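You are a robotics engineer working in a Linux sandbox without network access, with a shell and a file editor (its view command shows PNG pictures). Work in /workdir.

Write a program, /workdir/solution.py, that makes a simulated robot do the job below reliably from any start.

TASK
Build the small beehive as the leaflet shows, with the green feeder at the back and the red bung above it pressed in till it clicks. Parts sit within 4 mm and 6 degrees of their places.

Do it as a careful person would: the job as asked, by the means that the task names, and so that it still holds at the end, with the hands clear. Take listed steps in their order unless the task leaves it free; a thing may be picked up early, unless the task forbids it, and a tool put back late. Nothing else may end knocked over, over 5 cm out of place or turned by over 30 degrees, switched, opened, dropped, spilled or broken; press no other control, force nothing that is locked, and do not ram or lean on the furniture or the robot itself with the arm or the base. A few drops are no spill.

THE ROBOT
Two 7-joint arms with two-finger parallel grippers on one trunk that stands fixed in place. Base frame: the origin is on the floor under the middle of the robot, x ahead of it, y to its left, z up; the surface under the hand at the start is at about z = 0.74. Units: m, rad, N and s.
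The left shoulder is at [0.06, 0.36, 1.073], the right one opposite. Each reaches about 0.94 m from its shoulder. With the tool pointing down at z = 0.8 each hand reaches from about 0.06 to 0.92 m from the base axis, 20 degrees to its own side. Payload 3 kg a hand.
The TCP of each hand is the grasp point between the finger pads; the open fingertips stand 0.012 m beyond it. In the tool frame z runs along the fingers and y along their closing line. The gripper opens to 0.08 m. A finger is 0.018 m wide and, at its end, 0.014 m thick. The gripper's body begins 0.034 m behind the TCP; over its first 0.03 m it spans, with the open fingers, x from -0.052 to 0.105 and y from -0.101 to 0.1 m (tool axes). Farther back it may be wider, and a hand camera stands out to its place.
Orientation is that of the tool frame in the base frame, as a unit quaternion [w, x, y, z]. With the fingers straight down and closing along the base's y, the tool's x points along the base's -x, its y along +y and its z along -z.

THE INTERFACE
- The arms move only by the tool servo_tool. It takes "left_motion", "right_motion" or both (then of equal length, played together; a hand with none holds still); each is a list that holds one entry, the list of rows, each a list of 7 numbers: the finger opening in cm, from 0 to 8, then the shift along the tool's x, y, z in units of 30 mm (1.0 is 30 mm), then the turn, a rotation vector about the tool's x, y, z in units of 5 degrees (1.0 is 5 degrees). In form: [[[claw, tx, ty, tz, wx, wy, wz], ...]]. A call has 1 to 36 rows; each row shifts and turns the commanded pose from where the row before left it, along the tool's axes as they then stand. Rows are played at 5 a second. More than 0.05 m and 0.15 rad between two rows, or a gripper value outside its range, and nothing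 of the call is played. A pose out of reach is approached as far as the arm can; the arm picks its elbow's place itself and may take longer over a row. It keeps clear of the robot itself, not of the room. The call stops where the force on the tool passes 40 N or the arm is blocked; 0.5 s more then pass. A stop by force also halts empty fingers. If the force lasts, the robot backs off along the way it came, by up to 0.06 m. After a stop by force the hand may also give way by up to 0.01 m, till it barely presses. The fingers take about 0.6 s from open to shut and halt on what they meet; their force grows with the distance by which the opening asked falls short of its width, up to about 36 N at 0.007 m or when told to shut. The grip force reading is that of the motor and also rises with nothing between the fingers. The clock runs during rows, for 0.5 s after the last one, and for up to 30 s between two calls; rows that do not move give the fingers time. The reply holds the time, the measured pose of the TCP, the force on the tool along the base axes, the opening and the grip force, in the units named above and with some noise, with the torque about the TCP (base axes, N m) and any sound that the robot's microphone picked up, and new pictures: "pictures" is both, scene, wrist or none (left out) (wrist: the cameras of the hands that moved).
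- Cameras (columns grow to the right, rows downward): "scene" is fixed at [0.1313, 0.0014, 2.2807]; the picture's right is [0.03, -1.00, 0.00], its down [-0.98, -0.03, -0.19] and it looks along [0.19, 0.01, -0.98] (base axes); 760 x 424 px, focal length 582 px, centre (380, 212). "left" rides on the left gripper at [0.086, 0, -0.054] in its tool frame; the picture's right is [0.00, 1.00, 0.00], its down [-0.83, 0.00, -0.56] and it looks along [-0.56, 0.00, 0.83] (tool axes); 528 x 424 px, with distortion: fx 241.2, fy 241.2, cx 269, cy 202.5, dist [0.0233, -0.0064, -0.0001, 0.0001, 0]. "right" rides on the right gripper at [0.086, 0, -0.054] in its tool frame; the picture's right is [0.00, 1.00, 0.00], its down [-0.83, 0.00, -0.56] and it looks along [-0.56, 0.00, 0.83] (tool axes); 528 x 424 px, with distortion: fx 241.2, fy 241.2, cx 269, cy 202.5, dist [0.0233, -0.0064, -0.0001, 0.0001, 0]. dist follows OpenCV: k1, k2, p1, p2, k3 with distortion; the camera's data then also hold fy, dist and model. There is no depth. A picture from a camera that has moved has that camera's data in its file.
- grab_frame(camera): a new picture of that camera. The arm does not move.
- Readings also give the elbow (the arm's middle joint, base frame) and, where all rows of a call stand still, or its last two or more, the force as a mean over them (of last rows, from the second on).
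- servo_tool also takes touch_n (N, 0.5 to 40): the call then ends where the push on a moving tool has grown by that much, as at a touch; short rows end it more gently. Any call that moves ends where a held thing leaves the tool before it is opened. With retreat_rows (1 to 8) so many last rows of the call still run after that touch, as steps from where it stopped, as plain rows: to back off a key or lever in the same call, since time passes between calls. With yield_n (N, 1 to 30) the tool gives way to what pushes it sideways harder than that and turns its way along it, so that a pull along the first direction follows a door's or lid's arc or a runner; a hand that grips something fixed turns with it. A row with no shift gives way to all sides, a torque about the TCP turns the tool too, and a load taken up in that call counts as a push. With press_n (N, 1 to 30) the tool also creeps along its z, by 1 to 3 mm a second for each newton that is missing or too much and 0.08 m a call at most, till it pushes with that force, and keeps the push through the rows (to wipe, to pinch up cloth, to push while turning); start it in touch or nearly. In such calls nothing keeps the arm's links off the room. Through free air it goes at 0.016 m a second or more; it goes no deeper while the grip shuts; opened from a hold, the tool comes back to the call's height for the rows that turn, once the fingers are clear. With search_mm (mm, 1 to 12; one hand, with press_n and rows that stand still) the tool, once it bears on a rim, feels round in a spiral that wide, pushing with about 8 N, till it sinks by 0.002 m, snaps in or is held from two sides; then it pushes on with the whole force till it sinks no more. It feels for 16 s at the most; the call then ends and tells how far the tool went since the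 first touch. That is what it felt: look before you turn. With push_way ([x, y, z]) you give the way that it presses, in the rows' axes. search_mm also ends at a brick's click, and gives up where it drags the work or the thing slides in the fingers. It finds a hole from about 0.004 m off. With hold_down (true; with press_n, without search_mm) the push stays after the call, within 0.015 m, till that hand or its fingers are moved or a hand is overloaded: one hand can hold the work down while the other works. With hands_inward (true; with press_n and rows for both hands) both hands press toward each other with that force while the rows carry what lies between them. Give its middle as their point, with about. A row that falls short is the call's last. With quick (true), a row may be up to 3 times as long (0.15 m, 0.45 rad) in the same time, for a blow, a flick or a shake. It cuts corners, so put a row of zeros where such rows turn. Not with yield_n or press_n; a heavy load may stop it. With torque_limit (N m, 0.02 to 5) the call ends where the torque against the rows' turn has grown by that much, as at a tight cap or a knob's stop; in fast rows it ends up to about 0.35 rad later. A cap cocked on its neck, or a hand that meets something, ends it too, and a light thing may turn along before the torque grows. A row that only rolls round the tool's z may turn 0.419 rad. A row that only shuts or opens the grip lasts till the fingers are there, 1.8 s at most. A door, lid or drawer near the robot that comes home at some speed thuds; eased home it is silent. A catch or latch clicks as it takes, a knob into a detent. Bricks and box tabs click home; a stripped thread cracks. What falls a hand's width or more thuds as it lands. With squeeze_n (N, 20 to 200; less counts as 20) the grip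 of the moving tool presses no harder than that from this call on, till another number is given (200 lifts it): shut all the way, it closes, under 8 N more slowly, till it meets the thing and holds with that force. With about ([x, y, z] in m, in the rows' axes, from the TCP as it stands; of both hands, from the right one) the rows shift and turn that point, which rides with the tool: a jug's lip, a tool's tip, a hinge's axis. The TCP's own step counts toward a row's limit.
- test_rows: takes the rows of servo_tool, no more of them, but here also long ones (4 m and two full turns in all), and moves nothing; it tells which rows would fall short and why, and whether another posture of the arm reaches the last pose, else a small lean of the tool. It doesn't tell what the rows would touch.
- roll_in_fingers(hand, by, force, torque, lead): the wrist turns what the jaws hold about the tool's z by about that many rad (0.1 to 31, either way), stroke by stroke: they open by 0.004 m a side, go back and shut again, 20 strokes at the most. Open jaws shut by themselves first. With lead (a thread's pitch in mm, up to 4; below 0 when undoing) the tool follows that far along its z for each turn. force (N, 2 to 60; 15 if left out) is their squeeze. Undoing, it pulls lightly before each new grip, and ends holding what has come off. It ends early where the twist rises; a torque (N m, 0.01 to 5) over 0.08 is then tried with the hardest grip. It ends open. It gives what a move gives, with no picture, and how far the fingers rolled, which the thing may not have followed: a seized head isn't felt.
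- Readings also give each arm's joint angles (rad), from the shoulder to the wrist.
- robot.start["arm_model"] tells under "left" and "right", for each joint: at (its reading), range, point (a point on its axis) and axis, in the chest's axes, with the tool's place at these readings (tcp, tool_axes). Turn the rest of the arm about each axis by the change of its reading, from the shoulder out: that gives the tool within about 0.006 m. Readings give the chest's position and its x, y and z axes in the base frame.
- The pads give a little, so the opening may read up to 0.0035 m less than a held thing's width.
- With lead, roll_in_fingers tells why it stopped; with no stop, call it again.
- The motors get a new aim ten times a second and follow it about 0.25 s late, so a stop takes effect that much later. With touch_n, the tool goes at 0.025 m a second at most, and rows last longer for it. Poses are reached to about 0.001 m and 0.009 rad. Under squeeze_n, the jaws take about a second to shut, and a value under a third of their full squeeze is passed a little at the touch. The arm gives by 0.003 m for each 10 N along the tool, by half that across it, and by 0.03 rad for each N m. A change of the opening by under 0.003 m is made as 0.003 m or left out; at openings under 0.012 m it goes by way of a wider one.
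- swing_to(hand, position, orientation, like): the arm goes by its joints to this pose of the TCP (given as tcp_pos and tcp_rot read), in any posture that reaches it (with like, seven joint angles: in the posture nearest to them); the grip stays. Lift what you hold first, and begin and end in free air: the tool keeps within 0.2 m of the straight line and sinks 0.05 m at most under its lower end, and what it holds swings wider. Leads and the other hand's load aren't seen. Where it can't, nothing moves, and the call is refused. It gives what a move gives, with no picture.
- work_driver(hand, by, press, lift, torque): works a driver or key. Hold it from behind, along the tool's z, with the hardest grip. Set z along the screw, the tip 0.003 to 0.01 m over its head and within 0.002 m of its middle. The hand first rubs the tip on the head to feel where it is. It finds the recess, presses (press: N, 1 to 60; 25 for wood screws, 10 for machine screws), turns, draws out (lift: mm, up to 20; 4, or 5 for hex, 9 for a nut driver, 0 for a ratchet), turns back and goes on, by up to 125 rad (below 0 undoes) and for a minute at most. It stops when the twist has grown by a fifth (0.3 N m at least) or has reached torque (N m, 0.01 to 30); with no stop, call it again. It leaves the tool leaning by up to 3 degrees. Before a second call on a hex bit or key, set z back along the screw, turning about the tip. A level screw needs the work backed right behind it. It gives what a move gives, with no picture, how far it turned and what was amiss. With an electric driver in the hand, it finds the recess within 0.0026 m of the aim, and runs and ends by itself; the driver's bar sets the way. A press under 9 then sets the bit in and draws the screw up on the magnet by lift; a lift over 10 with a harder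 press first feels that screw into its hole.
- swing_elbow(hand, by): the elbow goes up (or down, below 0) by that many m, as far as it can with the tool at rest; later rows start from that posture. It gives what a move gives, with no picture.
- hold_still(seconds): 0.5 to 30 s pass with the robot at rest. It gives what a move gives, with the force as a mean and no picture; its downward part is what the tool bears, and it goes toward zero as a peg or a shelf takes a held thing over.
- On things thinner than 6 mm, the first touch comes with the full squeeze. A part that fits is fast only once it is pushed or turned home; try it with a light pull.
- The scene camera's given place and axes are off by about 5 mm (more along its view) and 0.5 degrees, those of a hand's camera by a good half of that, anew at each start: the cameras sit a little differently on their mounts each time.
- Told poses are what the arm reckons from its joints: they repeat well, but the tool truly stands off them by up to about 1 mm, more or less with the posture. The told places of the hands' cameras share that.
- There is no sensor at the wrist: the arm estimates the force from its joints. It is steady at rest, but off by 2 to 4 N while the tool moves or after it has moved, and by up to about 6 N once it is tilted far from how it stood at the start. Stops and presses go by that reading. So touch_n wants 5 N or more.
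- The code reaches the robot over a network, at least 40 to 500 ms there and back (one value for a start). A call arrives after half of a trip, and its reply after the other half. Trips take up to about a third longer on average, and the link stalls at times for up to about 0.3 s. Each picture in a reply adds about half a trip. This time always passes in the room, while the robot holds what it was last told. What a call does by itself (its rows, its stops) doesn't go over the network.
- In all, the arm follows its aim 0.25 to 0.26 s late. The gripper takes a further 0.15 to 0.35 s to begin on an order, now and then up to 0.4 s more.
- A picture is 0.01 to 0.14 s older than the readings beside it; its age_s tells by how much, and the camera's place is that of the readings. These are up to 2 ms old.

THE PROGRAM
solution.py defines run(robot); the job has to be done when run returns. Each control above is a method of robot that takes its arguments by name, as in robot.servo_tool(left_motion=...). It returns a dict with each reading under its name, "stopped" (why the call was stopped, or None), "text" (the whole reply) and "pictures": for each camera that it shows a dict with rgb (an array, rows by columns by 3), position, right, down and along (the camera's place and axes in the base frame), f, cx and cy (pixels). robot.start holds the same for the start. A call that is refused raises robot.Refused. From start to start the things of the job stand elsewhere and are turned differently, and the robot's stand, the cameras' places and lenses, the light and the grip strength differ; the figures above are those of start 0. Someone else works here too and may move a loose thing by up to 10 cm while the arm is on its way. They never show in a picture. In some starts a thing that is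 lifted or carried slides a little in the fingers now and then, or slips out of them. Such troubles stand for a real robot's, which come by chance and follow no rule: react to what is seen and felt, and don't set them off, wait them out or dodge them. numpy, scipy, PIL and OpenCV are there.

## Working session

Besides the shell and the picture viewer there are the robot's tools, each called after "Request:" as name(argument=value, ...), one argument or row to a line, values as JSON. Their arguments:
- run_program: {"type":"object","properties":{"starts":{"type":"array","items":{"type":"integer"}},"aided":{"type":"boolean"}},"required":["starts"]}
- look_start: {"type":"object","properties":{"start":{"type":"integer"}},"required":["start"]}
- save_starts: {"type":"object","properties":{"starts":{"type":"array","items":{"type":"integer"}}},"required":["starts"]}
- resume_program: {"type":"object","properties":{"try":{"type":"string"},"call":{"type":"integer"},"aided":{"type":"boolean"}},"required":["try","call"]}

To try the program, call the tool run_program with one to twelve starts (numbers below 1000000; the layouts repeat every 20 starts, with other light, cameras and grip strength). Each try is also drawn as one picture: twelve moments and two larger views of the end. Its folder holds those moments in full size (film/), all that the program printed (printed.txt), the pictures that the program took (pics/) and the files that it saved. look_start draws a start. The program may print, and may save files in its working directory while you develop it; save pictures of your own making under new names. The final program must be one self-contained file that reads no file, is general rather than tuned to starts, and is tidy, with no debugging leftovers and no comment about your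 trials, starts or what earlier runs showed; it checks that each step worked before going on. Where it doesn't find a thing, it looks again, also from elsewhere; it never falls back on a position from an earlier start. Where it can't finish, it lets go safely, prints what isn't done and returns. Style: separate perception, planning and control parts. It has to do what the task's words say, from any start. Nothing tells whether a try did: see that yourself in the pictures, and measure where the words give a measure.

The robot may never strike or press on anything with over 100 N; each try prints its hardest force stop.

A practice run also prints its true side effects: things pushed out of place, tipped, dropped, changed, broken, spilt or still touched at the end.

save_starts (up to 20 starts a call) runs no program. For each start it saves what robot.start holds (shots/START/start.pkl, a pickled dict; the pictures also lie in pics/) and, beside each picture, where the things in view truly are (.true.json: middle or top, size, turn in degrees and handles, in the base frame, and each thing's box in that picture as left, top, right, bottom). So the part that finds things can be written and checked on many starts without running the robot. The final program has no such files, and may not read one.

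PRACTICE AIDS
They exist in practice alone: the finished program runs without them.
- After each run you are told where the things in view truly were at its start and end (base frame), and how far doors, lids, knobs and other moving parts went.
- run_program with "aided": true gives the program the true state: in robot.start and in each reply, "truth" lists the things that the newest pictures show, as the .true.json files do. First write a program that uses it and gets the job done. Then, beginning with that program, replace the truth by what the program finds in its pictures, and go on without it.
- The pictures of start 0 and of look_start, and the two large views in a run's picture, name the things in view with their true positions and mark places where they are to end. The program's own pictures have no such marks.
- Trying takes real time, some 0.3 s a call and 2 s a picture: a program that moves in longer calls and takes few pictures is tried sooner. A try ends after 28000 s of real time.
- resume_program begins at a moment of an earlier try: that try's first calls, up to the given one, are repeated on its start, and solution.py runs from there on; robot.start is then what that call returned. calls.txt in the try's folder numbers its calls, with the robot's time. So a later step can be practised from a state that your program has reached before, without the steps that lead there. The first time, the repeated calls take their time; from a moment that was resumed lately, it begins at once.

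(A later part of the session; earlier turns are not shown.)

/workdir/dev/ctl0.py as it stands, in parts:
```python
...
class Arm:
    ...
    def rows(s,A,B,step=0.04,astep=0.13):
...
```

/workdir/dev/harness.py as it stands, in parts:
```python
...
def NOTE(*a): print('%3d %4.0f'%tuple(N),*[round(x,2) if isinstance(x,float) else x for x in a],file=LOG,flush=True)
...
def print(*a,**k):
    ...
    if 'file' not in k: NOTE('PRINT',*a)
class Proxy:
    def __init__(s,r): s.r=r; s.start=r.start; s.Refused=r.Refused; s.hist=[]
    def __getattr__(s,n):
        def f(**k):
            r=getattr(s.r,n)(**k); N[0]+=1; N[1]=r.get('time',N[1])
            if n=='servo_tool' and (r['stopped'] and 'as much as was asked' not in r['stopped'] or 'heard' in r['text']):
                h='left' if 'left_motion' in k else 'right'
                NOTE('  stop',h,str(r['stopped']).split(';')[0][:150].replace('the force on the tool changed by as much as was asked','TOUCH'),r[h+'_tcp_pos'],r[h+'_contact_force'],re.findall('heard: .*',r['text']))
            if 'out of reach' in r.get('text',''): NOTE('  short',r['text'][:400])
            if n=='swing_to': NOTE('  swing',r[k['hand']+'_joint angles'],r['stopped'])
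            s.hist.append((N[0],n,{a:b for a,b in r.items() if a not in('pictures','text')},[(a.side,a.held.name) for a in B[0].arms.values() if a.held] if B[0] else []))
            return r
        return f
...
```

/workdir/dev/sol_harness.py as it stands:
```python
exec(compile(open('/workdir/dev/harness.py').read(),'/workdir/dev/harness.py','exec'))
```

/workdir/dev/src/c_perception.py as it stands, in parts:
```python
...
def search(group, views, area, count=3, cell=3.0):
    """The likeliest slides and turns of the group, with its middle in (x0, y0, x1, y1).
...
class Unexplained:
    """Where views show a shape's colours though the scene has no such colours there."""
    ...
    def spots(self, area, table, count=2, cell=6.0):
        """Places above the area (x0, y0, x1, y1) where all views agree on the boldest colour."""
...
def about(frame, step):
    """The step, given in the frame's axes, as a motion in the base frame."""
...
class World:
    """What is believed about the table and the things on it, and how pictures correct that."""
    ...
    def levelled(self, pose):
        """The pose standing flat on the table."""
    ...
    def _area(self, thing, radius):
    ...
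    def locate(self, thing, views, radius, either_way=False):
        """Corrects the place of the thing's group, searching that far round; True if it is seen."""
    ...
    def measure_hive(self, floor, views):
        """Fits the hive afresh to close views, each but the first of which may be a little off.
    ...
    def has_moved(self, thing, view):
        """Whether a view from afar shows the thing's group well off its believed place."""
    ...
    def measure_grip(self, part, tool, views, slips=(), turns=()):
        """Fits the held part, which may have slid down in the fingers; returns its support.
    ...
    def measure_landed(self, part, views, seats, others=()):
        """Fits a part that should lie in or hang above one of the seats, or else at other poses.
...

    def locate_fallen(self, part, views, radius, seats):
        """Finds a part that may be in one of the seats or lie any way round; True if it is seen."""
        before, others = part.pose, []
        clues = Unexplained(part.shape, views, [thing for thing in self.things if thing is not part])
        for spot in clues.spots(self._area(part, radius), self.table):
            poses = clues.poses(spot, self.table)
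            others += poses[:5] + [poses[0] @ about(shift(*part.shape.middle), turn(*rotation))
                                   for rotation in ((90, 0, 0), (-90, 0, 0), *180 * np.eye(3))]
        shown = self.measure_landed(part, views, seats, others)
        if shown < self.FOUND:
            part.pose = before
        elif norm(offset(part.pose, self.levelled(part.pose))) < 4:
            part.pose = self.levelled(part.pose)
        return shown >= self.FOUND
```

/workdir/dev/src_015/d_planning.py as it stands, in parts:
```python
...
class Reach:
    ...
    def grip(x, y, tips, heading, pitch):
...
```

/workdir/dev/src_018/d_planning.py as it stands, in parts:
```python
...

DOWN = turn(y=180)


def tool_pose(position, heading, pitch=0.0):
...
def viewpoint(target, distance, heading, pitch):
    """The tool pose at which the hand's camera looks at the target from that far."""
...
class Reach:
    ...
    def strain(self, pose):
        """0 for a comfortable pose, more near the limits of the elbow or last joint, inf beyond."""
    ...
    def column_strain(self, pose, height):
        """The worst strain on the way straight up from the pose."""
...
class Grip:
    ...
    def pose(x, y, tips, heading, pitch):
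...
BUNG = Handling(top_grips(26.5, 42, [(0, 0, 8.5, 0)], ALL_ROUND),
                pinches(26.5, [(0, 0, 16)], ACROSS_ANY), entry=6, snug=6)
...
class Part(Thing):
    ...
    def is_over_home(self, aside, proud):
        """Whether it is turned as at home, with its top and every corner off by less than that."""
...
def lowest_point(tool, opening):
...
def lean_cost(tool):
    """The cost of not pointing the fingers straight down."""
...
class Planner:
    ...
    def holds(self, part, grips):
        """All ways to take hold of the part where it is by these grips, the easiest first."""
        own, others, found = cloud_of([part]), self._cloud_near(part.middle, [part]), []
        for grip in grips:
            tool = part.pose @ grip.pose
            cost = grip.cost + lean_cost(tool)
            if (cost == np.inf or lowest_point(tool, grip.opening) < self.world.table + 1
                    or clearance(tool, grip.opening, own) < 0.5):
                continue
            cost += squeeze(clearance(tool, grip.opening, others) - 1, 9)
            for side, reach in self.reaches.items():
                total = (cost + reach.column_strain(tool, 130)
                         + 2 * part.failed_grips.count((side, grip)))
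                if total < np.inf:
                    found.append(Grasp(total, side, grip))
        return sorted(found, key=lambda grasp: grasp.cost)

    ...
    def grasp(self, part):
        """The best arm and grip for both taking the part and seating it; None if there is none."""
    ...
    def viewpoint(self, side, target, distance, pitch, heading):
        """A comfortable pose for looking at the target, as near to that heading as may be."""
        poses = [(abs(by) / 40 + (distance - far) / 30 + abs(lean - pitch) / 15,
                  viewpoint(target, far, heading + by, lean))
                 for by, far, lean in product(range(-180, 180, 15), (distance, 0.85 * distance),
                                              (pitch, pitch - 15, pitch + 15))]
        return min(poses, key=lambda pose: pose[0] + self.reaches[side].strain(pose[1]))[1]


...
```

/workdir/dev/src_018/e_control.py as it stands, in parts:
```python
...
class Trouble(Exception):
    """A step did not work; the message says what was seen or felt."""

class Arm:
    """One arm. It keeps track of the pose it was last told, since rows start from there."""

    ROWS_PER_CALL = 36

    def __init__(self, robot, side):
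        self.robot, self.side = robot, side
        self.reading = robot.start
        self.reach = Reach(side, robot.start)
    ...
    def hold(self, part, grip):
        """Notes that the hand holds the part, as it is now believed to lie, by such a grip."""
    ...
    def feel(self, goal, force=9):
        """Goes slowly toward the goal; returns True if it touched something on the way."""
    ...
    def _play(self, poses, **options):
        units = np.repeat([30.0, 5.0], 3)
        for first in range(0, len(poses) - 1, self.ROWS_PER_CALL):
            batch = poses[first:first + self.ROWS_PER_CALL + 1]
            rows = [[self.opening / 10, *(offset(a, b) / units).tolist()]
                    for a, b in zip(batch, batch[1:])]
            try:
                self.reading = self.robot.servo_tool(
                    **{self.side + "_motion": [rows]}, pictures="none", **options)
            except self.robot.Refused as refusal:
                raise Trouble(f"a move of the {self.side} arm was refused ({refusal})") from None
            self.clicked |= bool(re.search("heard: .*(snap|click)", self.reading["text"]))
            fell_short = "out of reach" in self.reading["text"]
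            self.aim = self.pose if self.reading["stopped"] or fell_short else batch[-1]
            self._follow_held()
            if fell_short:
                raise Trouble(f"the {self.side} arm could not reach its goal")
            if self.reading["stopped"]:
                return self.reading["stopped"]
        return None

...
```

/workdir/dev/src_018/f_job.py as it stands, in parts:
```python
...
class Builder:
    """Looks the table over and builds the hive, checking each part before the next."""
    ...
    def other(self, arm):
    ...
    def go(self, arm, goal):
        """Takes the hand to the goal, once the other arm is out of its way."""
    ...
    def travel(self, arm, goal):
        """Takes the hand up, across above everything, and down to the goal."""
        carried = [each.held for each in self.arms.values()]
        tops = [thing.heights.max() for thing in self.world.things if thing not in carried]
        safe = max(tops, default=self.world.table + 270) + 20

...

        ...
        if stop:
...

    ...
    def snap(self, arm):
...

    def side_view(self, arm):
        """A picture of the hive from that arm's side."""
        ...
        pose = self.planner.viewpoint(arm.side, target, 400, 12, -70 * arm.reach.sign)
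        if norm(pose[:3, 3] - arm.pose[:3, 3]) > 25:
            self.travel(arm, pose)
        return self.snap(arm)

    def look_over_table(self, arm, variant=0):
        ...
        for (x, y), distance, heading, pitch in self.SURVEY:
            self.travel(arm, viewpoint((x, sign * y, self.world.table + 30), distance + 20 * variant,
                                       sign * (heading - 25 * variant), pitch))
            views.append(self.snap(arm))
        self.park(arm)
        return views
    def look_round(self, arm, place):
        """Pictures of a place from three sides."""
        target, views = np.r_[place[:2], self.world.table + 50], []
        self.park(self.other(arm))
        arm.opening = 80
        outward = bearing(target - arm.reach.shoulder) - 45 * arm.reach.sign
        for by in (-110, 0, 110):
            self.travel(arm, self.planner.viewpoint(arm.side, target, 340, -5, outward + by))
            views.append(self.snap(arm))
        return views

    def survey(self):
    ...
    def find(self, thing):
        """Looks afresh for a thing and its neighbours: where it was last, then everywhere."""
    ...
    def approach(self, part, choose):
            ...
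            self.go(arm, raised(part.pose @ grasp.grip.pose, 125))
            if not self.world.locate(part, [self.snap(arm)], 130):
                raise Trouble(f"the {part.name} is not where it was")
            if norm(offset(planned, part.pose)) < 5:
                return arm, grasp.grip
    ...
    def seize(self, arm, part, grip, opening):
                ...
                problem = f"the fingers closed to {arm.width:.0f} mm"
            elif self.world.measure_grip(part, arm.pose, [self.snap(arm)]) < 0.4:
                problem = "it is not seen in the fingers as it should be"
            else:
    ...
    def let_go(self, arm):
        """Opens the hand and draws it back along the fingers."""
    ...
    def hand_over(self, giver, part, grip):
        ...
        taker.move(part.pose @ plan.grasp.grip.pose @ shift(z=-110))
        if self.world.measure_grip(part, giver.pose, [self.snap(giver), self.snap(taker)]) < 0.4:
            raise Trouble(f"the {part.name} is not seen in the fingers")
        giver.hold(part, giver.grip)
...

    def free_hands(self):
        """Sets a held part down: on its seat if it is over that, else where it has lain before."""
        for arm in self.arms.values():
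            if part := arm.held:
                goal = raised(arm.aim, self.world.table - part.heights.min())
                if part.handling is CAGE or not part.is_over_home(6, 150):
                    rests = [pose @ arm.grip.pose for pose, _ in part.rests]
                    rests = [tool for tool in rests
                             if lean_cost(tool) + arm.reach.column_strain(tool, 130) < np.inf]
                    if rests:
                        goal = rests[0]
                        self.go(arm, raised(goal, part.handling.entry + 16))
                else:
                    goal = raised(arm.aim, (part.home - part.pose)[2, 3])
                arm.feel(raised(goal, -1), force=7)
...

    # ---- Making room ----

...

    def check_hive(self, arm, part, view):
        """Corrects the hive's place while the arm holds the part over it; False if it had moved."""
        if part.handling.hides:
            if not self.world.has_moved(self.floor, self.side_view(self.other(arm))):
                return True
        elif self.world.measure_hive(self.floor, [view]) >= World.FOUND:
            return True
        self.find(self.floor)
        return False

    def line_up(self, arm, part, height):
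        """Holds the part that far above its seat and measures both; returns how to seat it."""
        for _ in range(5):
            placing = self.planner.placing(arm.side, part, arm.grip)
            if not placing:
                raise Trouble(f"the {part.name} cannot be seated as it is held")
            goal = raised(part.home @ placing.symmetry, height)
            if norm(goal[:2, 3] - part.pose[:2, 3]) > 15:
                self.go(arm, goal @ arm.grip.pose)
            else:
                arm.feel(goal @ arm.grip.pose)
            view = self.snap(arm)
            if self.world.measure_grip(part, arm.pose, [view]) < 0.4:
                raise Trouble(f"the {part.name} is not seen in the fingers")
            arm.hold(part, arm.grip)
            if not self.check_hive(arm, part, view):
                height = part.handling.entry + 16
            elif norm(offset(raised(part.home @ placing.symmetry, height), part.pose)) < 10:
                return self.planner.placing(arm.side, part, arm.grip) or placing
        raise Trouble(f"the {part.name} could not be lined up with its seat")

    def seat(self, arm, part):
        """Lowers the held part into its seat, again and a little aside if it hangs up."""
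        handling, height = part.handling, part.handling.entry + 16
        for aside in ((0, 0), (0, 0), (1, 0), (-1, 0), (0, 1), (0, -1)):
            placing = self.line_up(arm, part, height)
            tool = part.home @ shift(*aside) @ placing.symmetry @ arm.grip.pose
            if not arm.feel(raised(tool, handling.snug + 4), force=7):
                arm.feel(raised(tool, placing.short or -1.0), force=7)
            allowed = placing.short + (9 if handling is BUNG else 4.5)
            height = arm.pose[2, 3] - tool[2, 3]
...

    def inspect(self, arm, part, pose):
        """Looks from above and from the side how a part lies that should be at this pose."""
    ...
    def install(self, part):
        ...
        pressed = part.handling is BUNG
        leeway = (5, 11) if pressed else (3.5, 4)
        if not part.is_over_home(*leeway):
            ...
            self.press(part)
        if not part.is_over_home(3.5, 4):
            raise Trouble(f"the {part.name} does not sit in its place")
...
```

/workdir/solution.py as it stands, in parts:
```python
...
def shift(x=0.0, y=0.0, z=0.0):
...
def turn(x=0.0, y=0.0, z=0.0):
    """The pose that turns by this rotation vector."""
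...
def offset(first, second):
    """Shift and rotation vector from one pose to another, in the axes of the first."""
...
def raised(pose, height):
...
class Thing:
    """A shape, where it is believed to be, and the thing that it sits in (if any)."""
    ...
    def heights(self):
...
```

```bash
cd /workdir; python - <<'E'
p='dev/src/c_perception.py'; s=open(p).read()
a=s.index('    def locate_fallen(')
s=s[:a]+'''    def locate_fallen(self, part, views, radius, seats):
        """Finds a part that may be in one of the seats or lie any way round; True if it is seen."""
        before, area = part.pose, self._area(part, radius)
        upright = Thing(part.name, part.shape, shift(z=self.table))
        half_turn = about(shift(*part.shape.middle), turn(z=180))
        others = [move @ upright.pose @ way for _, move in search([upright], views, area)
                  for way in (np.eye(4), half_turn)[:1 + (part.shape.period == 360)]]
        clues = Unexplained(part.shape, views, [thing for thing in self.things if thing is not part])
        for spot in clues.spots(area, self.table):
            poses = clues.poses(spot, self.table)
            others += poses[:5] + [poses[0] @ about(shift(*part.shape.middle), turn(*rotation))
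                                   for rotation in ((90, 0, 0), (-90, 0, 0), *180 * np.eye(3))]
        shown = self.measure_landed(part, views, seats, others)
        if shown < self.FOUND:
            part.pose = before
        elif norm(offset(part.pose, self.levelled(part.pose))) < 4:
            part.pose = self.levelled(part.pose)
        return shown >= self.FOUND
'''
open(p,'w').write(s)

p='dev/src/f_job.py'; s=open(p).read()
s=s.replace('''        if norm(pose[:3, 3] - arm.pose[:3, 3]) > 25:
            self.travel(arm, pose)
        return self.snap(arm)
''','''        return self.view_from(arm, pose)
''')
s=s.replace('''    def side_view(self, arm):''','''    def view_from(self, arm, pose):
        """A picture from that pose, or from as near to it as the arm gets."""
        if norm(offset(arm.pose, pose)) > 25:
            with suppress(OutOfReach):
                self.travel(arm, pose)
        return self.snap(arm)

    def side_view(self, arm):''')
s=s.replace('''            self.travel(arm, viewpoint((x, sign * y, self.world.table + 30), distance + 20 * variant,
                                       sign * (heading - 25 * variant), pitch))
            views.append(self.snap(arm))
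''','''            views.append(self.view_from(arm, viewpoint(
                (x, sign * y, self.world.table + 30), distance + 20 * variant,
                sign * (heading - 25 * variant), pitch)))
''')
s=s.replace('''        target, views = np.r_[place[:2], self.world.table + 50], []
''','''        target = np.r_[place[:2], self.world.table + 50]
''').replace('''        for by in (-110, 0, 110):
            self.travel(arm, self.planner.viewpoint(arm.side, target, 340, -5, outward + by))
            views.append(self.snap(arm))
        return views
''','''        return [self.view_from(arm, self.planner.viewpoint(arm.side, target, 360, -5, outward + by))
                for by in (-110, 0, 110)]
''')
s=s.replace('''            if not self.world.locate(part, [self.snap(arm)], 130):
                raise''','''            if not self.world.locate(part, [self.snap(arm)], 130):
                part.failed_grips.append((arm.side, grasp.grip))
                raise''')
s=s.replace('''            elif self.world.measure_grip(part, arm.pose, [self.snap(arm)]) < 0.4:
''','''            elif (self.world.measure_grip(part, arm.pose, [self.snap(arm)], slips=slips) < 0.4
                  or norm((part.pose - arm.pose @ centred)[:2, 3]) > 10):
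''').replace('''        tool = part.pose @ grip.pose
        part.failed_grips.append''','''        tool = part.pose @ grip.pose
        slips = np.r_[-96:-19:4, 20:97:4] if part.shape.period and not part.carrier else ()
        part.failed_grips.append''')
s=s.replace('''        if self.world.measure_grip(part, giver.pose, [self.snap(giver), self.snap(taker)]) < 0.4:
''','''        views = [self.snap(giver), self.snap(taker)]
        if self.world.measure_grip(part, giver.pose, views, turns=range(-30, 31, 3)) < 0.4:
''')
a=s.index('    def free_hands('); b=s.index('    # ---- Making room')
s=s[:a]+'''    def free_hands(self):
        """Sets a held part down where it has lain before, or else straight down."""
        for arm in self.arms.values():
            if part := arm.held:
                goal = raised(arm.aim, self.world.table - part.heights.min())
                for tool in (pose @ arm.grip.pose for pose, _ in part.rests):
                    if lean_cost(tool) + arm.reach.column_strain(tool, 130) < np.inf:
                        goal = tool
                        self.go(arm, raised(goal, part.handling.entry + 16))
                        break
                arm.feel(raised(goal, -1), force=7)
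                self.let_go(arm)

'''+s[b:]
a=s.index('    def check_hive('); b=s.index('    def inspect(')
s=s[:a]+'''    def check_hive(self, arm, part, view):
        """Corrects the hive's place while the arm holds the part over it; False if it had moved."""
        if part.handling.hides:
            view = self.side_view(self.other(arm))
            if self.world.has_moved(part, view):
                raise Trouble(f"the {part.name} is not held as it should be")
            if not self.world.has_moved(self.floor, view):
                return True
        elif self.world.measure_hive(self.floor, [view]) >= World.FOUND:
            return True
        self.find(self.floor)
        return False

    def line_up(self, arm, part, height, turns):
        """Holds the part that far above its seat and measures both; returns how to seat it."""
        for _ in range(5):
            placing = self.planner.placing(arm.side, part, arm.grip)
            if not placing:
                raise Trouble(f"the {part.name} cannot be seated as it is held")
            goal = raised(part.home @ placing.symmetry, height)
            if norm(goal[:2, 3] - part.pose[:2, 3]) > 15:
                self.go(arm, goal @ arm.grip.pose)
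            else:
                arm.feel(goal @ arm.grip.pose)
            view = self.snap(arm)
            if self.world.measure_grip(part, arm.pose, [view], turns=turns) < 0.4:
                raise Trouble(f"the {part.name} is not seen in the fingers")
            arm.hold(part, arm.grip)
            if not self.check_hive(arm, part, view):
                height = part.handling.entry + 16
            elif norm(offset(raised(part.home @ placing.symmetry, height), part.pose)) < 10:
                return self.planner.placing(arm.side, part, arm.grip) or placing
        raise Trouble(f"the {part.name} could not be lined up with its seat")

    def seat(self, arm, part):
        """Lowers the held part into its seat, again and a little aside if it hangs up.

        One that keeps hanging up close above its seat is left there for the chamfers to guide.
        """
        handling, height, turns = part.handling, part.handling.entry + 16, ()
        for aside in ((0, 0), (0, 0), (1, 0), (-1, 0), (0, 1), (0, -1), None):
            placing = self.line_up(arm, part, height, turns)
            tool = part.home @ shift(*aside or ()) @ placing.symmetry @ arm.grip.pose
            if not arm.feel(raised(tool, handling.snug + 4), force=7):
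                arm.feel(raised(tool, placing.short or -1.0), force=7)
            allowed = placing.short + (9 if handling is BUNG else 4.5) if aside else 21
            height = arm.pose[2, 3] - tool[2, 3]
            NOTE("  lowered", part.name, offset(tool, arm.pose), placing.short)
            turns = (4, -4, 8, -8) if part.shape.period else ()
            if height < allowed:
                self.world.measure_grip(part, arm.pose, [self.snap(arm)], turns=turns)
                if part.is_over_home(4, allowed + 1):
                    return
                arm.hold(part, arm.grip)
            height = max(height, handling.snug) + 14
            arm.feel(raised(arm.aim, height - arm.pose[2, 3] + tool[2, 3]), force=20)
        raise Trouble(f"the {part.name} would not go into its seat")

'''+s[b:]
s=s.replace("leeway = (5, 11) if pressed else (3.5, 4)","leeway = (5, 11) if pressed else (3, 4)").replace("if not part.is_over_home(3.5, 4):","if not part.is_over_home(3, 4):")
open(p,'w').write(s)

p='dev/src/e_control.py'; s=open(p).read()
s=s.replace('''class Arm:''','''class OutOfReach(Trouble):
    """An arm stopped short of its goal without touching anything."""


class Arm:''').replace('raise Trouble(f"the {self.side} arm could not reach','raise OutOfReach(f"the {self.side} arm could not reach')
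open(p,'w').write(s)

p='dev/src/d_planning.py'; s=open(p).read()
s=s.replace('''        return min(poses, key=lambda pose: pose[0] + self.reaches[side].strain(pose[1]))[1]
''','''        return min(poses, key=lambda pose: (
            pose[0] + self.reaches[side].strain(pose[1])
            + max(0, self.world.table + LEAFLET_HEIGHT - lowest_point(pose[1], 80)) / 10))[1]
''').replace('DOWN = turn(y=180)\n','DOWN = turn(y=180)\nLEAFLET_HEIGHT = 270.0\n')
open(p,'w').write(s)
p='dev/src/f_job.py'; s=open(p).read()
s=s.replace("self.world.table + 270","self.world.table + LEAFLET_HEIGHT"); open(p,'w').write(s)

p='dev/harness.py'; s=open(p).read()
s=s.replace("            r=getattr(s.r,n)(**k); N[0]+=1;","            r=(n=='servo_tool' and fault(s,k)) or getattr(s.r,n)(**k); N[0]+=1;")
s=s.replace("class Proxy:",'''FAULT={}
exec(open('/workdir/dev/faults.py').read())
class Proxy:''')
s=s.replace("r['text'][:400]","re.findall('.*out of reach.*',r['text'])")
open(p,'w').write(s)
E
cat > dev/faults.py <<'E'
# practice only: opens the fingers in mid-carry, to practise finding and picking up dropped parts
DROPS=[[0,3,8],[1,4,9],[2,7,10],[5,6,0],[3,8,9],[2,4,1]]   # indices into Builder.parts
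def fault(proxy,k):
    b=B[0]
    if not DROPS or not b: return None
    if not FAULT:
        seed=int(abs(sum(proxy.start['left_tcp_pos'])+3*sum(proxy.start['right_tcp_pos']))*1e4)+SEED
        FAULT['rng']=np.random.default_rng(seed); FAULT['todo']=[b.parts[i] for i in DROPS[FAULT['rng'].integers(len(DROPS))]]
        NOTE('FAULTS',[p.name for p in FAULT['todo']])
    side='left' if 'left_motion' in k else 'right'; arm=b.arms[side]; rows=k[side+'_motion'][0]
    if arm.held not in FAULT['todo'] or 'touch_n' in k: return None
    if norm(np.sum(rows,axis=0)[1:3])*30<80 or len(rows)<4: return None
    FAULT['todo'].remove(arm.held); at=int(FAULT['rng'].integers(0,len(rows)-1))
    new=[list(r) for r in rows[:at+2]]+[[0.]*7 for _ in range(2)]
    for r in new[at:]: r[0]=(arm.grip.width+14)/10
    new+=[[0.]*7 for _ in range(5)]
    r=dict(proxy.r.servo_tool(**{side+'_motion':[new[:36]]},pictures='none')); r['stopped']='INJECTED drop at row %d of %d'%(at,len(rows))
    return r
SEED=0
E
cp dev/sol_harness.py solution.py; python - <<'E'
exec(open('/workdir/dev/harness.py').read())
print("ok",file=sys.stdout)
E
```

```text
ok
```

Request:
run_program(
  starts=[0,1,2,5,6,7,9,13,14,15,16,18],
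  aided=true,
)

```text
start 0: the program ran to its end; ended at 1302 s after 539 calls; force stops 0; side effects: none; picture: runs/020_start0/film.png
truly, at the start (base frame, m): hive floor middle [0.643, 0.139, 0.767], turned 83.0 degrees; entrance block middle [0.482, 0.519, 0.748], turned -113.0 degrees; hive body middle [0.636, 0.357, 0.796], turned -86.0 degrees; comb frame middle [0.404, 0.339, 0.793], turned 5.0 degrees; comb frame middle [0.407, 0.305, 0.793], turned 5.0 degrees; comb frame middle [0.413, 0.237, 0.793], turned 5.0 degrees; comb frame middle [0.416, 0.204, 0.793], turned 5.0 degrees; frame feeder middle [0.41, 0.271, 0.793], turned 5.0 degrees; crown board middle [0.329, 0.014, 0.751], turned -178.0 degrees; queen cage middle [0.329, -0.127, 0.767], turned 173.0 degrees; hive roof middle [0.555, -0.089, 0.782], turned -74.0 degrees; feed bung middle [0.335, -0.319, 0.75], turned -135.0 degrees; frame stand middle [0.41, 0.271, 0.789], turned 5.0 degrees; cage block middle [0.42, -0.275, 0.755], turned -90.0 degrees
truly, at the end (base frame, m): hive floor middle [0.643, 0.139, 0.767], turned 83.0 degrees; hive body middle [0.627, 0.14, 0.84], turned -97.0 degrees; comb frame middle [0.593, 0.145, 0.844], turned -97.0 degrees; comb frame middle [0.627, 0.14, 0.844], turned 83.0 degrees; comb frame middle [0.661, 0.137, 0.844], turned -97.0 degrees; comb frame middle [0.695, 0.133, 0.844], turned -97.0 degrees; frame feeder middle [0.56, 0.148, 0.844], turned -97.0 degrees; crown board middle [0.342, 0.065, 0.751], turned -178.0 degrees; queen cage middle [0.329, -0.127, 0.767], turned 173.0 degrees; hive roof middle [0.555, -0.089, 0.782], turned -74.0 degrees; feed bung middle [0.335, -0.319, 0.75], turned -135.0 degrees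; frame stand middle [0.41, 0.273, 0.789], turned 5.0 degrees
Trouble: the body slipped out of the fingers.
Trouble: the comb frame slipped out of the fingers.
Trouble: there is no room to move things apart.
Trouble: could not take the crown board: the fingers closed to 0 mm.
Trouble: the crown board is not held as it should be.
Trouble: the crown board is not held as it should be.
Trouble: the crown board is not held as it should be.
Trouble: the crown board is not held as it should be.
Trouble: the crown board is not held as it should be.
Trouble: the crown board is not held as it should be.
Trouble: the crown board is not held as it should be.
Stopped: gave up on the crown board. Not done: crown board, bung, queen cage, roof.

start 1: the program ran to its end; ended at 383 s after 127 calls; force stops 0; side effects: none; picture: runs/020_start1/film.png
truly, at the start (base frame, m): hive floor middle [0.703, 0.128, 0.767], turned 90.0 degrees; entrance block middle [0.563, 0.558, 0.748], turned 143.0 degrees; hive body middle [0.717, 0.342, 0.796], turned -81.0 degrees; comb frame middle [0.436, 0.415, 0.793], turned -10.0 degrees; comb frame middle [0.43, 0.382, 0.793], turned -10.0 degrees; comb frame middle [0.419, 0.315, 0.793], turned -10.0 degrees; comb frame middle [0.413, 0.281, 0.793], turned -10.0 degrees; frame feeder middle [0.424, 0.348, 0.793], turned -10.0 degrees; crown board middle [0.418, -0.109, 0.751], turned -10.0 degrees; queen cage middle [0.546, -0.382, 0.767], turned 124.0 degrees; hive roof middle [0.644, -0.09, 0.782], turned 81.0 degrees; feed bung middle [0.387, -0.307, 0.75], turned 168.0 degrees; frame stand middle [0.424, 0.348, 0.789], turned -10.0 degrees; leaflet middle [0.905, -0.231, 0.873], turned -93.0 degrees; cage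 block middle [0.47, -0.275, 0.755], turned -90.0 degrees
truly, at the end (base frame, m): hive floor middle [0.703, 0.128, 0.767], turned 90.0 degrees; entrance block middle [0.78, 0.128, 0.776], turned 90.0 degrees; hive body middle [0.719, 0.384, 0.811], turned -89.0 degrees; comb frame middle [0.436, 0.415, 0.793], turned -10.0 degrees; comb frame middle [0.43, 0.382, 0.793], turned -10.0 degrees; comb frame middle [0.419, 0.315, 0.793], turned -10.0 degrees; comb frame middle [0.413, 0.281, 0.793], turned -10.0 degrees; frame feeder middle [0.424, 0.348, 0.793], turned -10.0 degrees; crown board middle [0.418, -0.109, 0.751], turned -10.0 degrees; queen cage middle [0.546, -0.382, 0.767], turned 124.0 degrees; hive roof middle [0.644, -0.09, 0.782], turned 81.0 degrees; feed bung middle [0.387, -0.307, 0.75], turned 168.0 degrees; frame stand middle [0.424, 0.348, 0.789], turned -10.0 degrees
Trouble: could not take the body: the hand met something on its way.
Trouble: the body slipped out of the fingers.
Trouble: there is no room to move things apart.
Trouble: there is no room to move things apart.
Trouble: there is no room to move things apart.
Trouble: there is no room to move things apart.
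Trouble: there is no room to move things apart.
Trouble: there is no room to move things apart.
Stopped: gave up on the body. Not done: body, feeder, comb frame, comb frame, comb frame, comb frame, crown board, bung, queen cage, roof.

start 2: the program ran to its end; ended at 953 s after 465 calls; force stops 0; side effects: none; picture: runs/020_start2/film.png
truly, at the start (base frame, m): hive floor middle [0.602, 0.15, 0.767], turned -92.0 degrees; entrance block middle [0.661, 0.477, 0.748], turned -97.0 degrees; hive body middle [0.881, 0.271, 0.796], turned -101.0 degrees; comb frame middle [0.496, 0.416, 0.793], turned 0.0 degrees; comb frame middle [0.496, 0.382, 0.793], turned 0.0 degrees; comb frame middle [0.496, 0.314, 0.793], turned 0.0 degrees; comb frame middle [0.496, 0.28, 0.793], turned 0.0 degrees; frame feeder middle [0.496, 0.348, 0.793], turned 0.0 degrees; crown board middle [0.451, -0.054, 0.751], turned -3.0 degrees; queen cage middle [0.686, -0.292, 0.767], turned 160.0 degrees; hive roof middle [0.673, -0.07, 0.782], turned -1.0 degrees; feed bung middle [0.441, -0.196, 0.75], turned 116.0 degrees; frame stand middle [0.496, 0.348, 0.789], turned 0.0 degrees; cage block middle [0.52, -0.225, 0.755], turned -90.0 degrees
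truly, at the end (base frame, m): hive floor middle [0.602, 0.15, 0.767], turned -92.0 degrees; entrance block middle [0.526, 0.153, 0.776], turned -92.0 degrees; hive body middle [0.62, 0.149, 0.84], turned -92.0 degrees; hive roof middle [0.621, 0.149, 0.924], turned 88.0 degrees; frame stand middle [0.494, 0.35, 0.789], turned 0.0 degrees
Trouble: the body slipped out of the fingers.
Trouble: the comb frame slipped out of the fingers.
Trouble: the queen cage slipped out of the fingers.
Trouble: the queen cage slipped out of the fingers.
The hive is built.

start 5: the program ran to its end; ended at 445 s after 147 calls; force stops 0; side effects: none; picture: runs/020_start5/film.png
truly, at the start (base frame, m): hive floor middle [0.6, 0.148, 0.767], turned -82.0 degrees; entrance block middle [0.55, 0.617, 0.748], turned 102.0 degrees; hive body middle [0.775, 0.364, 0.796], turned 106.0 degrees; comb frame middle [0.478, 0.423, 0.793], turned -6.0 degrees; comb frame middle [0.475, 0.389, 0.793], turned -6.0 degrees; comb frame middle [0.468, 0.321, 0.793], turned -6.0 degrees; comb frame middle [0.464, 0.287, 0.793], turned -6.0 degrees; frame feeder middle [0.471, 0.355, 0.793], turned -6.0 degrees; crown board middle [0.507, -0.066, 0.751], turned 5.0 degrees; queen cage middle [0.563, -0.306, 0.767], turned 146.0 degrees; hive roof middle [0.695, -0.099, 0.782], turned 2.0 degrees; feed bung middle [0.397, -0.216, 0.75], turned -94.0 degrees; frame stand middle [0.471, 0.355, 0.789], turned -6.0 degrees; cage block middle [0.52, -0.225, 0.755], turned -90.0 degrees
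truly, at the end (base frame, m): hive floor middle [0.6, 0.148, 0.767], turned -82.0 degrees; hive body middle [0.617, 0.15, 0.84], turned 98.0 degrees; comb frame middle [0.478, 0.423, 0.793], turned -6.0 degrees; comb frame middle [0.474, 0.389, 0.793], turned -6.0 degrees; comb frame middle [0.467, 0.321, 0.793], turned -6.0 degrees; comb frame middle [0.464, 0.287, 0.793], turned -6.0 degrees; frame feeder middle [0.623, 0.282, 0.783], turned 16.0 degrees; crown board middle [0.507, -0.066, 0.751], turned 5.0 degrees; queen cage middle [0.563, -0.306, 0.767], turned 146.0 degrees; hive roof middle [0.695, -0.099, 0.782], turned 2.0 degrees; feed bung middle [0.397, -0.216, 0.75], turned -94.0 degrees; frame stand middle [0.471, 0.355, 0.789], turned -6.0 degrees
Trouble: the feeder slipped out of the fingers.
Trouble: there is no room to move things apart.
Trouble: there is no room to move things apart.
Trouble: there is no room to move things apart.
Trouble: there is no room to move things apart.
Trouble: there is no room to move things apart.
Trouble: there is no room to move things apart.
Trouble: there is no room to move things apart.
Stopped: gave up on the feeder. Not done: feeder, comb frame, comb frame, comb frame, comb frame, crown board, bung, queen cage, roof.

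start 6: the program ran to its end; ended at 1132 s after 463 calls; force stops 0; side effects: none; picture: runs/020_start6/film.png
truly, at the start (base frame, m): hive floor middle [0.539, 0.033, 0.767], turned -92.0 degrees; entrance block middle [0.659, 0.435, 0.748], turned 154.0 degrees; hive body middle [0.804, 0.201, 0.796], turned 24.0 degrees; comb frame middle [0.511, 0.378, 0.793], turned -2.0 degrees; comb frame middle [0.51, 0.344, 0.793], turned -2.0 degrees; comb frame middle [0.508, 0.276, 0.793], turned -2.0 degrees; comb frame middle [0.507, 0.242, 0.793], turned -2.0 degrees; frame feeder middle [0.509, 0.31, 0.793], turned -2.0 degrees; crown board middle [0.477, -0.185, 0.751], turned -3.0 degrees; queen cage middle [0.375, -0.313, 0.767], turned -65.0 degrees; hive roof middle [0.695, -0.243, 0.782], turned -176.0 degrees; feed bung middle [0.449, -0.361, 0.75], turned 67.0 degrees; frame stand middle [0.509, 0.31, 0.789], turned -2.0 degrees; cage block middle [0.52, -0.325, 0.755], turned -90.0 degrees; leaflet middle [0.957, -0.231, 0.873], turned -89.0 degrees
truly, at the end (base frame, m): hive floor middle [0.532, 0.035, 0.767], turned -94.0 degrees; entrance block middle [0.457, 0.04, 0.776], turned 86.0 degrees; hive body middle [0.55, 0.034, 0.84], turned -93.0 degrees; comb frame middle [0.584, 0.031, 0.844], turned -93.0 degrees; comb frame middle [0.55, 0.033, 0.844], turned -94.0 degrees; comb frame middle [0.516, 0.036, 0.844], turned -93.0 degrees; comb frame middle [0.545, 0.173, 0.749], turned -10.0 degrees; frame feeder middle [0.617, 0.03, 0.844], turned -93.0 degrees; crown board middle [0.477, -0.185, 0.751], turned -3.0 degrees; queen cage middle [0.375, -0.313, 0.767], turned -65.0 degrees; hive roof middle [0.695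, -0.243, 0.782], turned -176.0 degrees; feed bung middle [0.449, -0.361, 0.75], turned 67.0 degrees; frame stand middle [0.509, 0.309, 0.789], turned -2.0 degrees; cage block middle [0.52, -0.325, 0.755], turned -90.0 degrees
Trouble: the entrance block slipped out of the fingers.
Trouble: the entrance block does not sit in its place.
Trouble: could not take the entrance block: the fingers closed to 7 mm.
Trouble: could not take the entrance block: the fingers closed to 7 mm.
Trouble: the entrance block is not seen in the fingers.
Trouble: the comb frame slipped out of the fingers.
Trouble: the comb frame slipped out of the fingers.
Trouble: there is no room to move things apart.
Trouble: there is no room to move things apart.
Trouble: there is no room to move things apart.
Trouble: there is no room to move things apart.
Trouble: there is no room to move things apart.
Trouble: there is no room to move things apart.
Trouble: there is no room to move things apart.
Stopped: gave up on the comb frame. Not done: comb frame, crown board, bung, queen cage, roof.

start 7: the program ran to its end; ended at 1294 s after 490 calls; force stops 0; side effects: none; picture: runs/020_start7/film.png
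truly, at the start (base frame, m): hive floor middle [0.537, -0.002, 0.767], turned -87.0 degrees; entrance block middle [0.439, 0.398, 0.748], turned -96.0 degrees; hive body middle [0.795, 0.126, 0.796], turned 158.0 degrees; comb frame middle [0.408, 0.269, 0.793], turned -2.0 degrees; comb frame middle [0.407, 0.235, 0.793], turned -2.0 degrees; comb frame middle [0.405, 0.167, 0.793], turned -2.0 degrees; comb frame middle [0.404, 0.133, 0.793], turned -2.0 degrees; frame feeder middle [0.406, 0.201, 0.793], turned -2.0 degrees; crown board middle [0.411, -0.233, 0.751], turned 2.0 degrees; queen cage middle [0.519, -0.445, 0.767], turned -27.0 degrees; hive roof middle [0.611, -0.279, 0.782], turned -4.0 degrees; feed bung middle [0.446, -0.447, 0.75], turned 163.0 degrees; cage block middle [0.47, -0.375, 0.755], turned -90.0 degrees; frame stand middle [0.406, 0.201, 0.789], turned -2.0 degrees; leaflet middle [0.871, -0.348, 0.873], turned -80.0 degrees
truly, at the end (base frame, m): hive floor middle [0.537, -0.002, 0.767], turned -87.0 degrees; hive body middle [0.554, 0.0, 0.84], turned 93.0 degrees; crown board middle [0.553, 0.001, 0.901], turned -87.0 degrees; queen cage middle [0.534, 0.036, 0.882], turned 21.0 degrees; hive roof middle [0.707, -0.194, 0.78], turned 151.0 degrees; feed bung middle [0.622, -0.026, 0.9], turned 152.0 degrees; cage block middle [0.47, -0.375, 0.755], turned -90.0 degrees
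Trouble: the feeder slipped out of the fingers.
Trouble: the crown board slipped out of the fingers.
Trouble: the crown board is not held as it should be.
Trouble: the crown board is not held as it should be.
Trouble: the roof slipped out of the fingers.
Trouble: there is no room to move things apart.
Trouble: there is no room to move things apart.
Trouble: there is no room to move things apart.
Trouble: there is no room to move things apart.
Trouble: there is no room to move things apart.
Trouble: there is no room to move things apart.
Trouble: there is no room to move things apart.
Stopped: gave up on the roof. Not done: roof.

start 9: the program ran to its end; ended at 740 s after 338 calls; force stops 0; side effects: none; picture: runs/020_start9/film.png
truly, at the start (base frame, m): hive floor middle [0.585, 0.166, 0.767], turned -88.0 degrees; entrance block middle [0.552, 0.614, 0.748], turned 15.0 degrees; hive body middle [0.692, 0.422, 0.796], turned 153.0 degrees; comb frame middle [0.43, 0.468, 0.793], turned -3.0 degrees; comb frame middle [0.428, 0.435, 0.793], turned -3.0 degrees; comb frame middle [0.424, 0.367, 0.793], turned -3.0 degrees; comb frame middle [0.422, 0.333, 0.793], turned -3.0 degrees; frame feeder middle [0.426, 0.401, 0.793], turned -3.0 degrees; crown board middle [0.436, -0.052, 0.751], turned 1.0 degrees; queen cage middle [0.392, -0.25, 0.767], turned 136.0 degrees; hive roof middle [0.635, -0.112, 0.782], turned -4.0 degrees; feed bung middle [0.362, -0.327, 0.75], turned -70.0 degrees; frame stand middle [0.426, 0.401, 0.789], turned -3.0 degrees; leaflet middle [0.86, -0.14, 0.873], turned -92.0 degrees; cage block middle [0.47, -0.225, 0.755], turned -90.0 degrees
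truly, at the end (base frame, m): hive floor middle [0.585, 0.166, 0.767], turned -88.0 degrees; entrance block middle [0.508, 0.163, 0.776], turned -89.0 degrees; hive body middle [0.603, 0.165, 0.84], turned -88.0 degrees; comb frame middle [0.433, 0.405, 0.752], turned -95.0 degrees; comb frame middle [0.57, 0.165, 0.844], turned -88.0 degrees; comb frame middle [0.604, 0.166, 0.844], turned -88.0 degrees; comb frame middle [0.637, 0.166, 0.844], turned 91.0 degrees; frame feeder middle [0.671, 0.168, 0.844], turned -88.0 degrees; crown board middle [0.436, -0.052, 0.751], turned 1.0 degrees; queen cage middle [0.392, -0.25, 0.767], turned 136.0 degrees; hive roof middle [0.635, -0.112, 0.782], turned -4.0 degrees; feed bung middle [0.362, -0.327, 0.75], turned -70.0 degrees; frame stand middle [0.426, 0.404, 0.789], turned -3.0 degrees
Trouble: the comb frame slipped out of the fingers.
Trouble: the comb frame slipped out of the fingers.
Trouble: the comb frame slipped out of the fingers.
Trouble: the comb frame slipped out of the fingers.
Trouble: there is no room to move things apart.
Trouble: there is no room to move things apart.
Trouble: there is no room to move things apart.
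Trouble: there is no room to move things apart.
Trouble: there is no room to move things apart.
Trouble: there is no room to move things apart.
Trouble: there is no room to move things apart.
Stopped: gave up on the comb frame. Not done: comb frame, crown board, bung, queen cage, roof.

start 13: the program ran to its end; ended at 437 s after 167 calls; force stops 0; side effects: none; picture: runs/020_start13/film.png
truly, at the start (base frame, m): hive floor middle [0.644, 0.206, 0.767], turned -90.0 degrees; entrance block middle [0.447, 0.565, 0.748], turned -5.0 degrees; hive body middle [0.723, 0.468, 0.796], turned -150.0 degrees; comb frame middle [0.493, 0.492, 0.793], turned -15.0 degrees; comb frame middle [0.484, 0.459, 0.793], turned -15.0 degrees; comb frame middle [0.465, 0.394, 0.793], turned -15.0 degrees; comb frame middle [0.456, 0.361, 0.793], turned -15.0 degrees; frame feeder middle [0.475, 0.426, 0.793], turned -15.0 degrees; crown board middle [0.465, 0.008, 0.751], turned 8.0 degrees; queen cage middle [0.66, -0.207, 0.767], turned 39.0 degrees; hive roof middle [0.667, -0.02, 0.782], turned 3.0 degrees; feed bung middle [0.437, -0.173, 0.75], turned -104.0 degrees; frame stand middle [0.475, 0.426, 0.789], turned -15.0 degrees; cage block middle [0.52, -0.175, 0.755], turned -90.0 degrees; leaflet middle [0.925, -0.141, 0.873], turned -92.0 degrees
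truly, at the end (base frame, m): hive floor middle [0.644, 0.206, 0.767], turned -90.0 degrees; entrance block middle [0.568, 0.206, 0.776], turned -90.0 degrees; hive body middle [0.661, 0.205, 0.84], turned -90.0 degrees; comb frame middle [0.492, 0.492, 0.793], turned -15.0 degrees; comb frame middle [0.483, 0.459, 0.793], turned -15.0 degrees; comb frame middle [0.465, 0.393, 0.793], turned -15.0 degrees; comb frame middle [0.456, 0.361, 0.793], turned -15.0 degrees; frame feeder middle [0.612, 0.401, 0.747], turned 157.0 degrees; crown board middle [0.465, 0.008, 0.751], turned 8.0 degrees; queen cage middle [0.66, -0.207, 0.767], turned 39.0 degrees; hive roof middle [0.667, -0.02, 0.782], turned 3.0 degrees; feed bung middle [0.437, -0.173, 0.75], turned -104.0 degrees; frame stand middle [0.474, 0.426, 0.789], turned -15.0 degrees
Trouble: the feeder slipped out of the fingers.
Trouble: there is no room to move things apart.
Trouble: there is no room to move things apart.
Trouble: there is no room to move things apart.
Trouble: there is no room to move things apart.
Trouble: there is no room to move things apart.
Trouble: there is no room to move things apart.
Trouble: there is no room to move things apart.
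Stopped: gave up on the feeder. Not done: feeder, comb frame, comb frame, comb frame, comb frame, crown board, bung, queen cage, roof.

start 14: the program ran to its end; ended at 1226 s after 442 calls; force stops 0; side effects: none; picture: runs/020_start14/film.png
truly, at the start (base frame, m): hive floor middle [0.541, 0.19, 0.767], turned -95.0 degrees; entrance block middle [0.737, 0.608, 0.748], turned 16.0 degrees; hive body middle [0.637, 0.41, 0.796], turned 5.0 degrees; comb frame middle [0.454, 0.463, 0.793], turned 0.0 degrees; comb frame middle [0.454, 0.429, 0.793], turned 0.0 degrees; comb frame middle [0.455, 0.361, 0.793], turned 0.0 degrees; comb frame middle [0.455, 0.327, 0.793], turned 0.0 degrees; frame feeder middle [0.455, 0.395, 0.793], turned 0.0 degrees; crown board middle [0.472, -0.015, 0.751], turned 0.0 degrees; queen cage middle [0.554, -0.188, 0.767], turned -8.0 degrees; hive roof middle [0.716, -0.117, 0.782], turned -2.0 degrees; feed bung middle [0.456, -0.198, 0.75], turned 166.0 degrees; frame stand middle [0.455, 0.395, 0.789], turned 0.0 degrees; cage block middle [0.55, -0.226, 0.755], turned -75.0 degrees; leaflet middle [0.949, -0.05, 0.873], turned -87.0 degrees
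truly, at the end (base frame, m): hive floor middle [0.541, 0.19, 0.767], turned -95.0 degrees; hive body middle [0.559, 0.188, 0.84], turned 85.0 degrees; frame feeder middle [0.627, 0.182, 0.844], turned -95.0 degrees; crown board middle [0.558, 0.188, 0.9], turned -95.0 degrees; queen cage middle [0.554, -0.188, 0.767], turned -8.0 degrees; hive roof middle [0.716, -0.117, 0.782], turned -2.0 degrees; feed bung middle [0.627, 0.08, 0.75], turned 165.0 degrees; frame stand middle [0.454, 0.394, 0.789], turned 0.0 degrees
Trouble: the comb frame slipped out of the fingers.
Trouble: the comb frame slipped out of the fingers.
Trouble: the crown board is not held as it should be.
Trouble: the crown board slipped out of the fingers.
Trouble: could not take the crown board: the fingers closed to 0 mm.
Trouble: the bung slipped out of the fingers.
Trouble: there is no room to move things apart.
Trouble: there is no room to move things apart.
Trouble: there is no room to move things apart.
Trouble: there is no room to move things apart.
Trouble: there is no room to move things apart.
Trouble: there is no room to move things apart.
Trouble: there is no room to move things apart.
Stopped: gave up on the bung. Not done: bung, queen cage, roof.

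start 15: the program ran to its end; ended at 639 s after 243 calls; force stops 0; side effects: none; picture: runs/020_start15/film.png
truly, at the start (base frame, m): hive floor middle [0.63, 0.005, 0.767], turned 82.0 degrees; entrance block middle [0.536, 0.379, 0.748], turned 8.0 degrees; hive body middle [0.665, 0.22, 0.796], turned 0.0 degrees; comb frame middle [0.455, 0.292, 0.793], turned 6.0 degrees; comb frame middle [0.459, 0.258, 0.793], turned 6.0 degrees; comb frame middle [0.466, 0.191, 0.793], turned 6.0 degrees; comb frame middle [0.47, 0.157, 0.793], turned 6.0 degrees; frame feeder middle [0.462, 0.225, 0.793], turned 6.0 degrees; crown board middle [0.464, -0.223, 0.751], turned -2.0 degrees; queen cage middle [0.459, 0.039, 0.767], turned 141.0 degrees; hive roof middle [0.654, -0.264, 0.782], turned 3.0 degrees; feed bung middle [0.45, -0.424, 0.75], turned -128.0 degrees; frame stand middle [0.462, 0.225, 0.789], turned 6.0 degrees; cage block middle [0.52, -0.375, 0.755], turned -90.0 degrees; leaflet middle [0.923, -0.236, 0.873], turned -98.0 degrees
truly, at the end (base frame, m): hive floor middle [0.63, 0.005, 0.767], turned 82.0 degrees; entrance block middle [0.705, -0.006, 0.776], turned -98.0 degrees; hive body middle [0.613, 0.008, 0.84], turned 82.0 degrees; comb frame middle [0.768, 0.132, 0.747], turned -175.0 degrees; comb frame middle [0.498, 0.259, 0.793], turned 6.0 degrees; comb frame middle [0.506, 0.192, 0.793], turned 6.0 degrees; comb frame middle [0.51, 0.158, 0.793], turned 6.0 degrees; frame feeder middle [0.546, 0.018, 0.844], turned -98.0 degrees; crown board middle [0.464, -0.223, 0.751], turned -2.0 degrees; queen cage middle [0.459, 0.039, 0.767], turned 141.0 degrees; hive roof middle [0.654, -0.264, 0.782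], turned 3.0 degrees; feed bung middle [0.45, -0.424, 0.75], turned -128.0 degrees; cage block middle [0.52, -0.375, 0.755], turned -90.0 degrees
Trouble: could not take the entrance block: the fingers closed to 0 mm.
Trouble: the entrance block slipped out of the fingers.
Trouble: the comb frame slipped out of the fingers.
Trouble: there is no room to move things apart.
Trouble: there is no room to move things apart.
Trouble: there is no room to move things apart.
Trouble: there is no room to move things apart.
Trouble: there is no room to move things apart.
Trouble: there is no room to move things apart.
Trouble: there is no room to move things apart.
Stopped: gave up on the comb frame. Not done: comb frame, comb frame, comb frame, comb frame, crown board, bung, queen cage, roof.

start 16: the program ran to its end; ended at 867 s after 370 calls; force stops 0; side effects: none; picture: runs/020_start16/film.png
truly, at the start (base frame, m): hive floor middle [0.649, 0.029, 0.767], turned -90.0 degrees; entrance block middle [0.575, 0.454, 0.748], turned 178.0 degrees; hive body middle [0.8, 0.286, 0.796], turned 100.0 degrees; comb frame middle [0.562, 0.286, 0.793], turned -4.0 degrees; comb frame middle [0.559, 0.252, 0.793], turned -4.0 degrees; comb frame middle [0.554, 0.185, 0.793], turned -4.0 degrees; comb frame middle [0.552, 0.151, 0.793], turned -4.0 degrees; frame feeder middle [0.557, 0.219, 0.793], turned -4.0 degrees; crown board middle [0.498, -0.188, 0.751], turned 3.0 degrees; queen cage middle [0.501, -0.324, 0.767], turned 37.0 degrees; hive roof middle [0.744, -0.233, 0.782], turned 177.0 degrees; feed bung middle [0.499, -0.395, 0.75], turned -97.0 degrees; cage block middle [0.57, -0.325, 0.755], turned -90.0 degrees; frame stand middle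 [0.557, 0.219, 0.789], turned -4.0 degrees; leaflet middle [0.972, -0.286, 0.873], turned -95.0 degrees
truly, at the end (base frame, m): hive floor middle [0.649, 0.029, 0.767], turned -90.0 degrees; entrance block middle [0.573, 0.028, 0.776], turned 90.0 degrees; hive body middle [0.667, 0.028, 0.84], turned 90.0 degrees; comb frame middle [0.585, 0.164, 0.763], turned -92.0 degrees; comb frame middle [0.633, 0.027, 0.844], turned -90.0 degrees; comb frame middle [0.667, 0.027, 0.844], turned -90.0 degrees; comb frame middle [0.701, 0.027, 0.844], turned -90.0 degrees; frame feeder middle [0.735, 0.027, 0.844], turned -90.0 degrees; crown board middle [0.498, -0.188, 0.751], turned 3.0 degrees; queen cage middle [0.501, -0.324, 0.767], turned 37.0 degrees; hive roof middle [0.744, -0.233, 0.782], turned 177.0 degrees; feed bung middle [0.499, -0.395, 0.75], turned -97.0 degrees
Trouble: the entrance block slipped out of the fingers.
Trouble: there is no room to move things apart.
Trouble: the body slipped out of the fingers.
Trouble: the comb frame slipped out of the fingers.
Trouble: the comb frame slipped out of the fingers.
Trouble: there is no room to move things apart.
Trouble: there is no room to move things apart.
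Trouble: there is no room to move things apart.
Trouble: there is no room to move things apart.
Trouble: there is no room to move things apart.
Trouble: there is no room to move things apart.
Trouble: there is no room to move things apart.
Stopped: gave up on the comb frame. Not done: comb frame, crown board, bung, queen cage, roof.

start 18: the program ran to its end; ended at 830 s after 358 calls; force stops 0; side effects: none; picture: runs/020_start18/film.png
truly, at the start (base frame, m): hive floor middle [0.683, 0.057, 0.767], turned 91.0 degrees; entrance block middle [0.533, 0.491, 0.748], turned 134.0 degrees; hive body middle [0.761, 0.313, 0.796], turned -177.0 degrees; comb frame middle [0.517, 0.346, 0.793], turned 7.0 degrees; comb frame middle [0.522, 0.312, 0.793], turned 7.0 degrees; comb frame middle [0.53, 0.245, 0.793], turned 7.0 degrees; comb frame middle [0.535, 0.211, 0.793], turned 7.0 degrees; frame feeder middle [0.526, 0.279, 0.793], turned 7.0 degrees; crown board middle [0.551, -0.177, 0.751], turned 0.0 degrees; queen cage middle [0.64, -0.431, 0.767], turned 4.0 degrees; hive roof middle [0.756, -0.309, 0.782], turned 92.0 degrees; feed bung middle [0.498, -0.362, 0.75], turned -94.0 degrees; frame stand middle [0.526, 0.279, 0.789], turned 7.0 degrees; cage block middle [0.57, -0.325, 0.755], turned -90.0 degrees; leaflet middle [1.005, -0.213, 0.873], turned -87.0 degrees
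truly, at the end (base frame, m): hive floor middle [0.683, 0.057, 0.767], turned 91.0 degrees; hive body middle [0.666, 0.056, 0.84], turned -89.0 degrees; comb frame middle [0.632, 0.056, 0.844], turned -89.0 degrees; comb frame middle [0.679, 0.161, 0.783], turned -12.0 degrees; comb frame middle [0.7, 0.057, 0.844], turned -89.0 degrees; comb frame middle [0.666, 0.055, 0.844], turned -89.0 degrees; frame feeder middle [0.598, 0.056, 0.844], turned -89.0 degrees; crown board middle [0.551, -0.177, 0.751], turned 0.0 degrees; queen cage middle [0.64, -0.431, 0.767], turned 4.0 degrees; hive roof middle [0.756, -0.309, 0.782], turned 92.0 degrees; feed bung middle [0.498, -0.362, 0.75], turned -94.0 degrees
Trouble: the body slipped out of the fingers.
Trouble: the comb frame slipped out of the fingers.
Trouble: could not take the comb frame: it is not seen in the fingers as it should be.
Trouble: could not take the comb frame: it is not seen in the fingers as it should be.
Trouble: could not take the comb frame: the fingers closed to 0 mm.
Trouble: there is no room to move things apart.
Trouble: there is no room to move things apart.
Trouble: there is no room to move things apart.
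Trouble: there is no room to move things apart.
Trouble: there is no room to move things apart.
Trouble: there is no room to move things apart.
Trouble: there is no room to move things apart.
Stopped: gave up on the comb frame. Not done: comb frame, crown board, bung, queen cage, roof.
```

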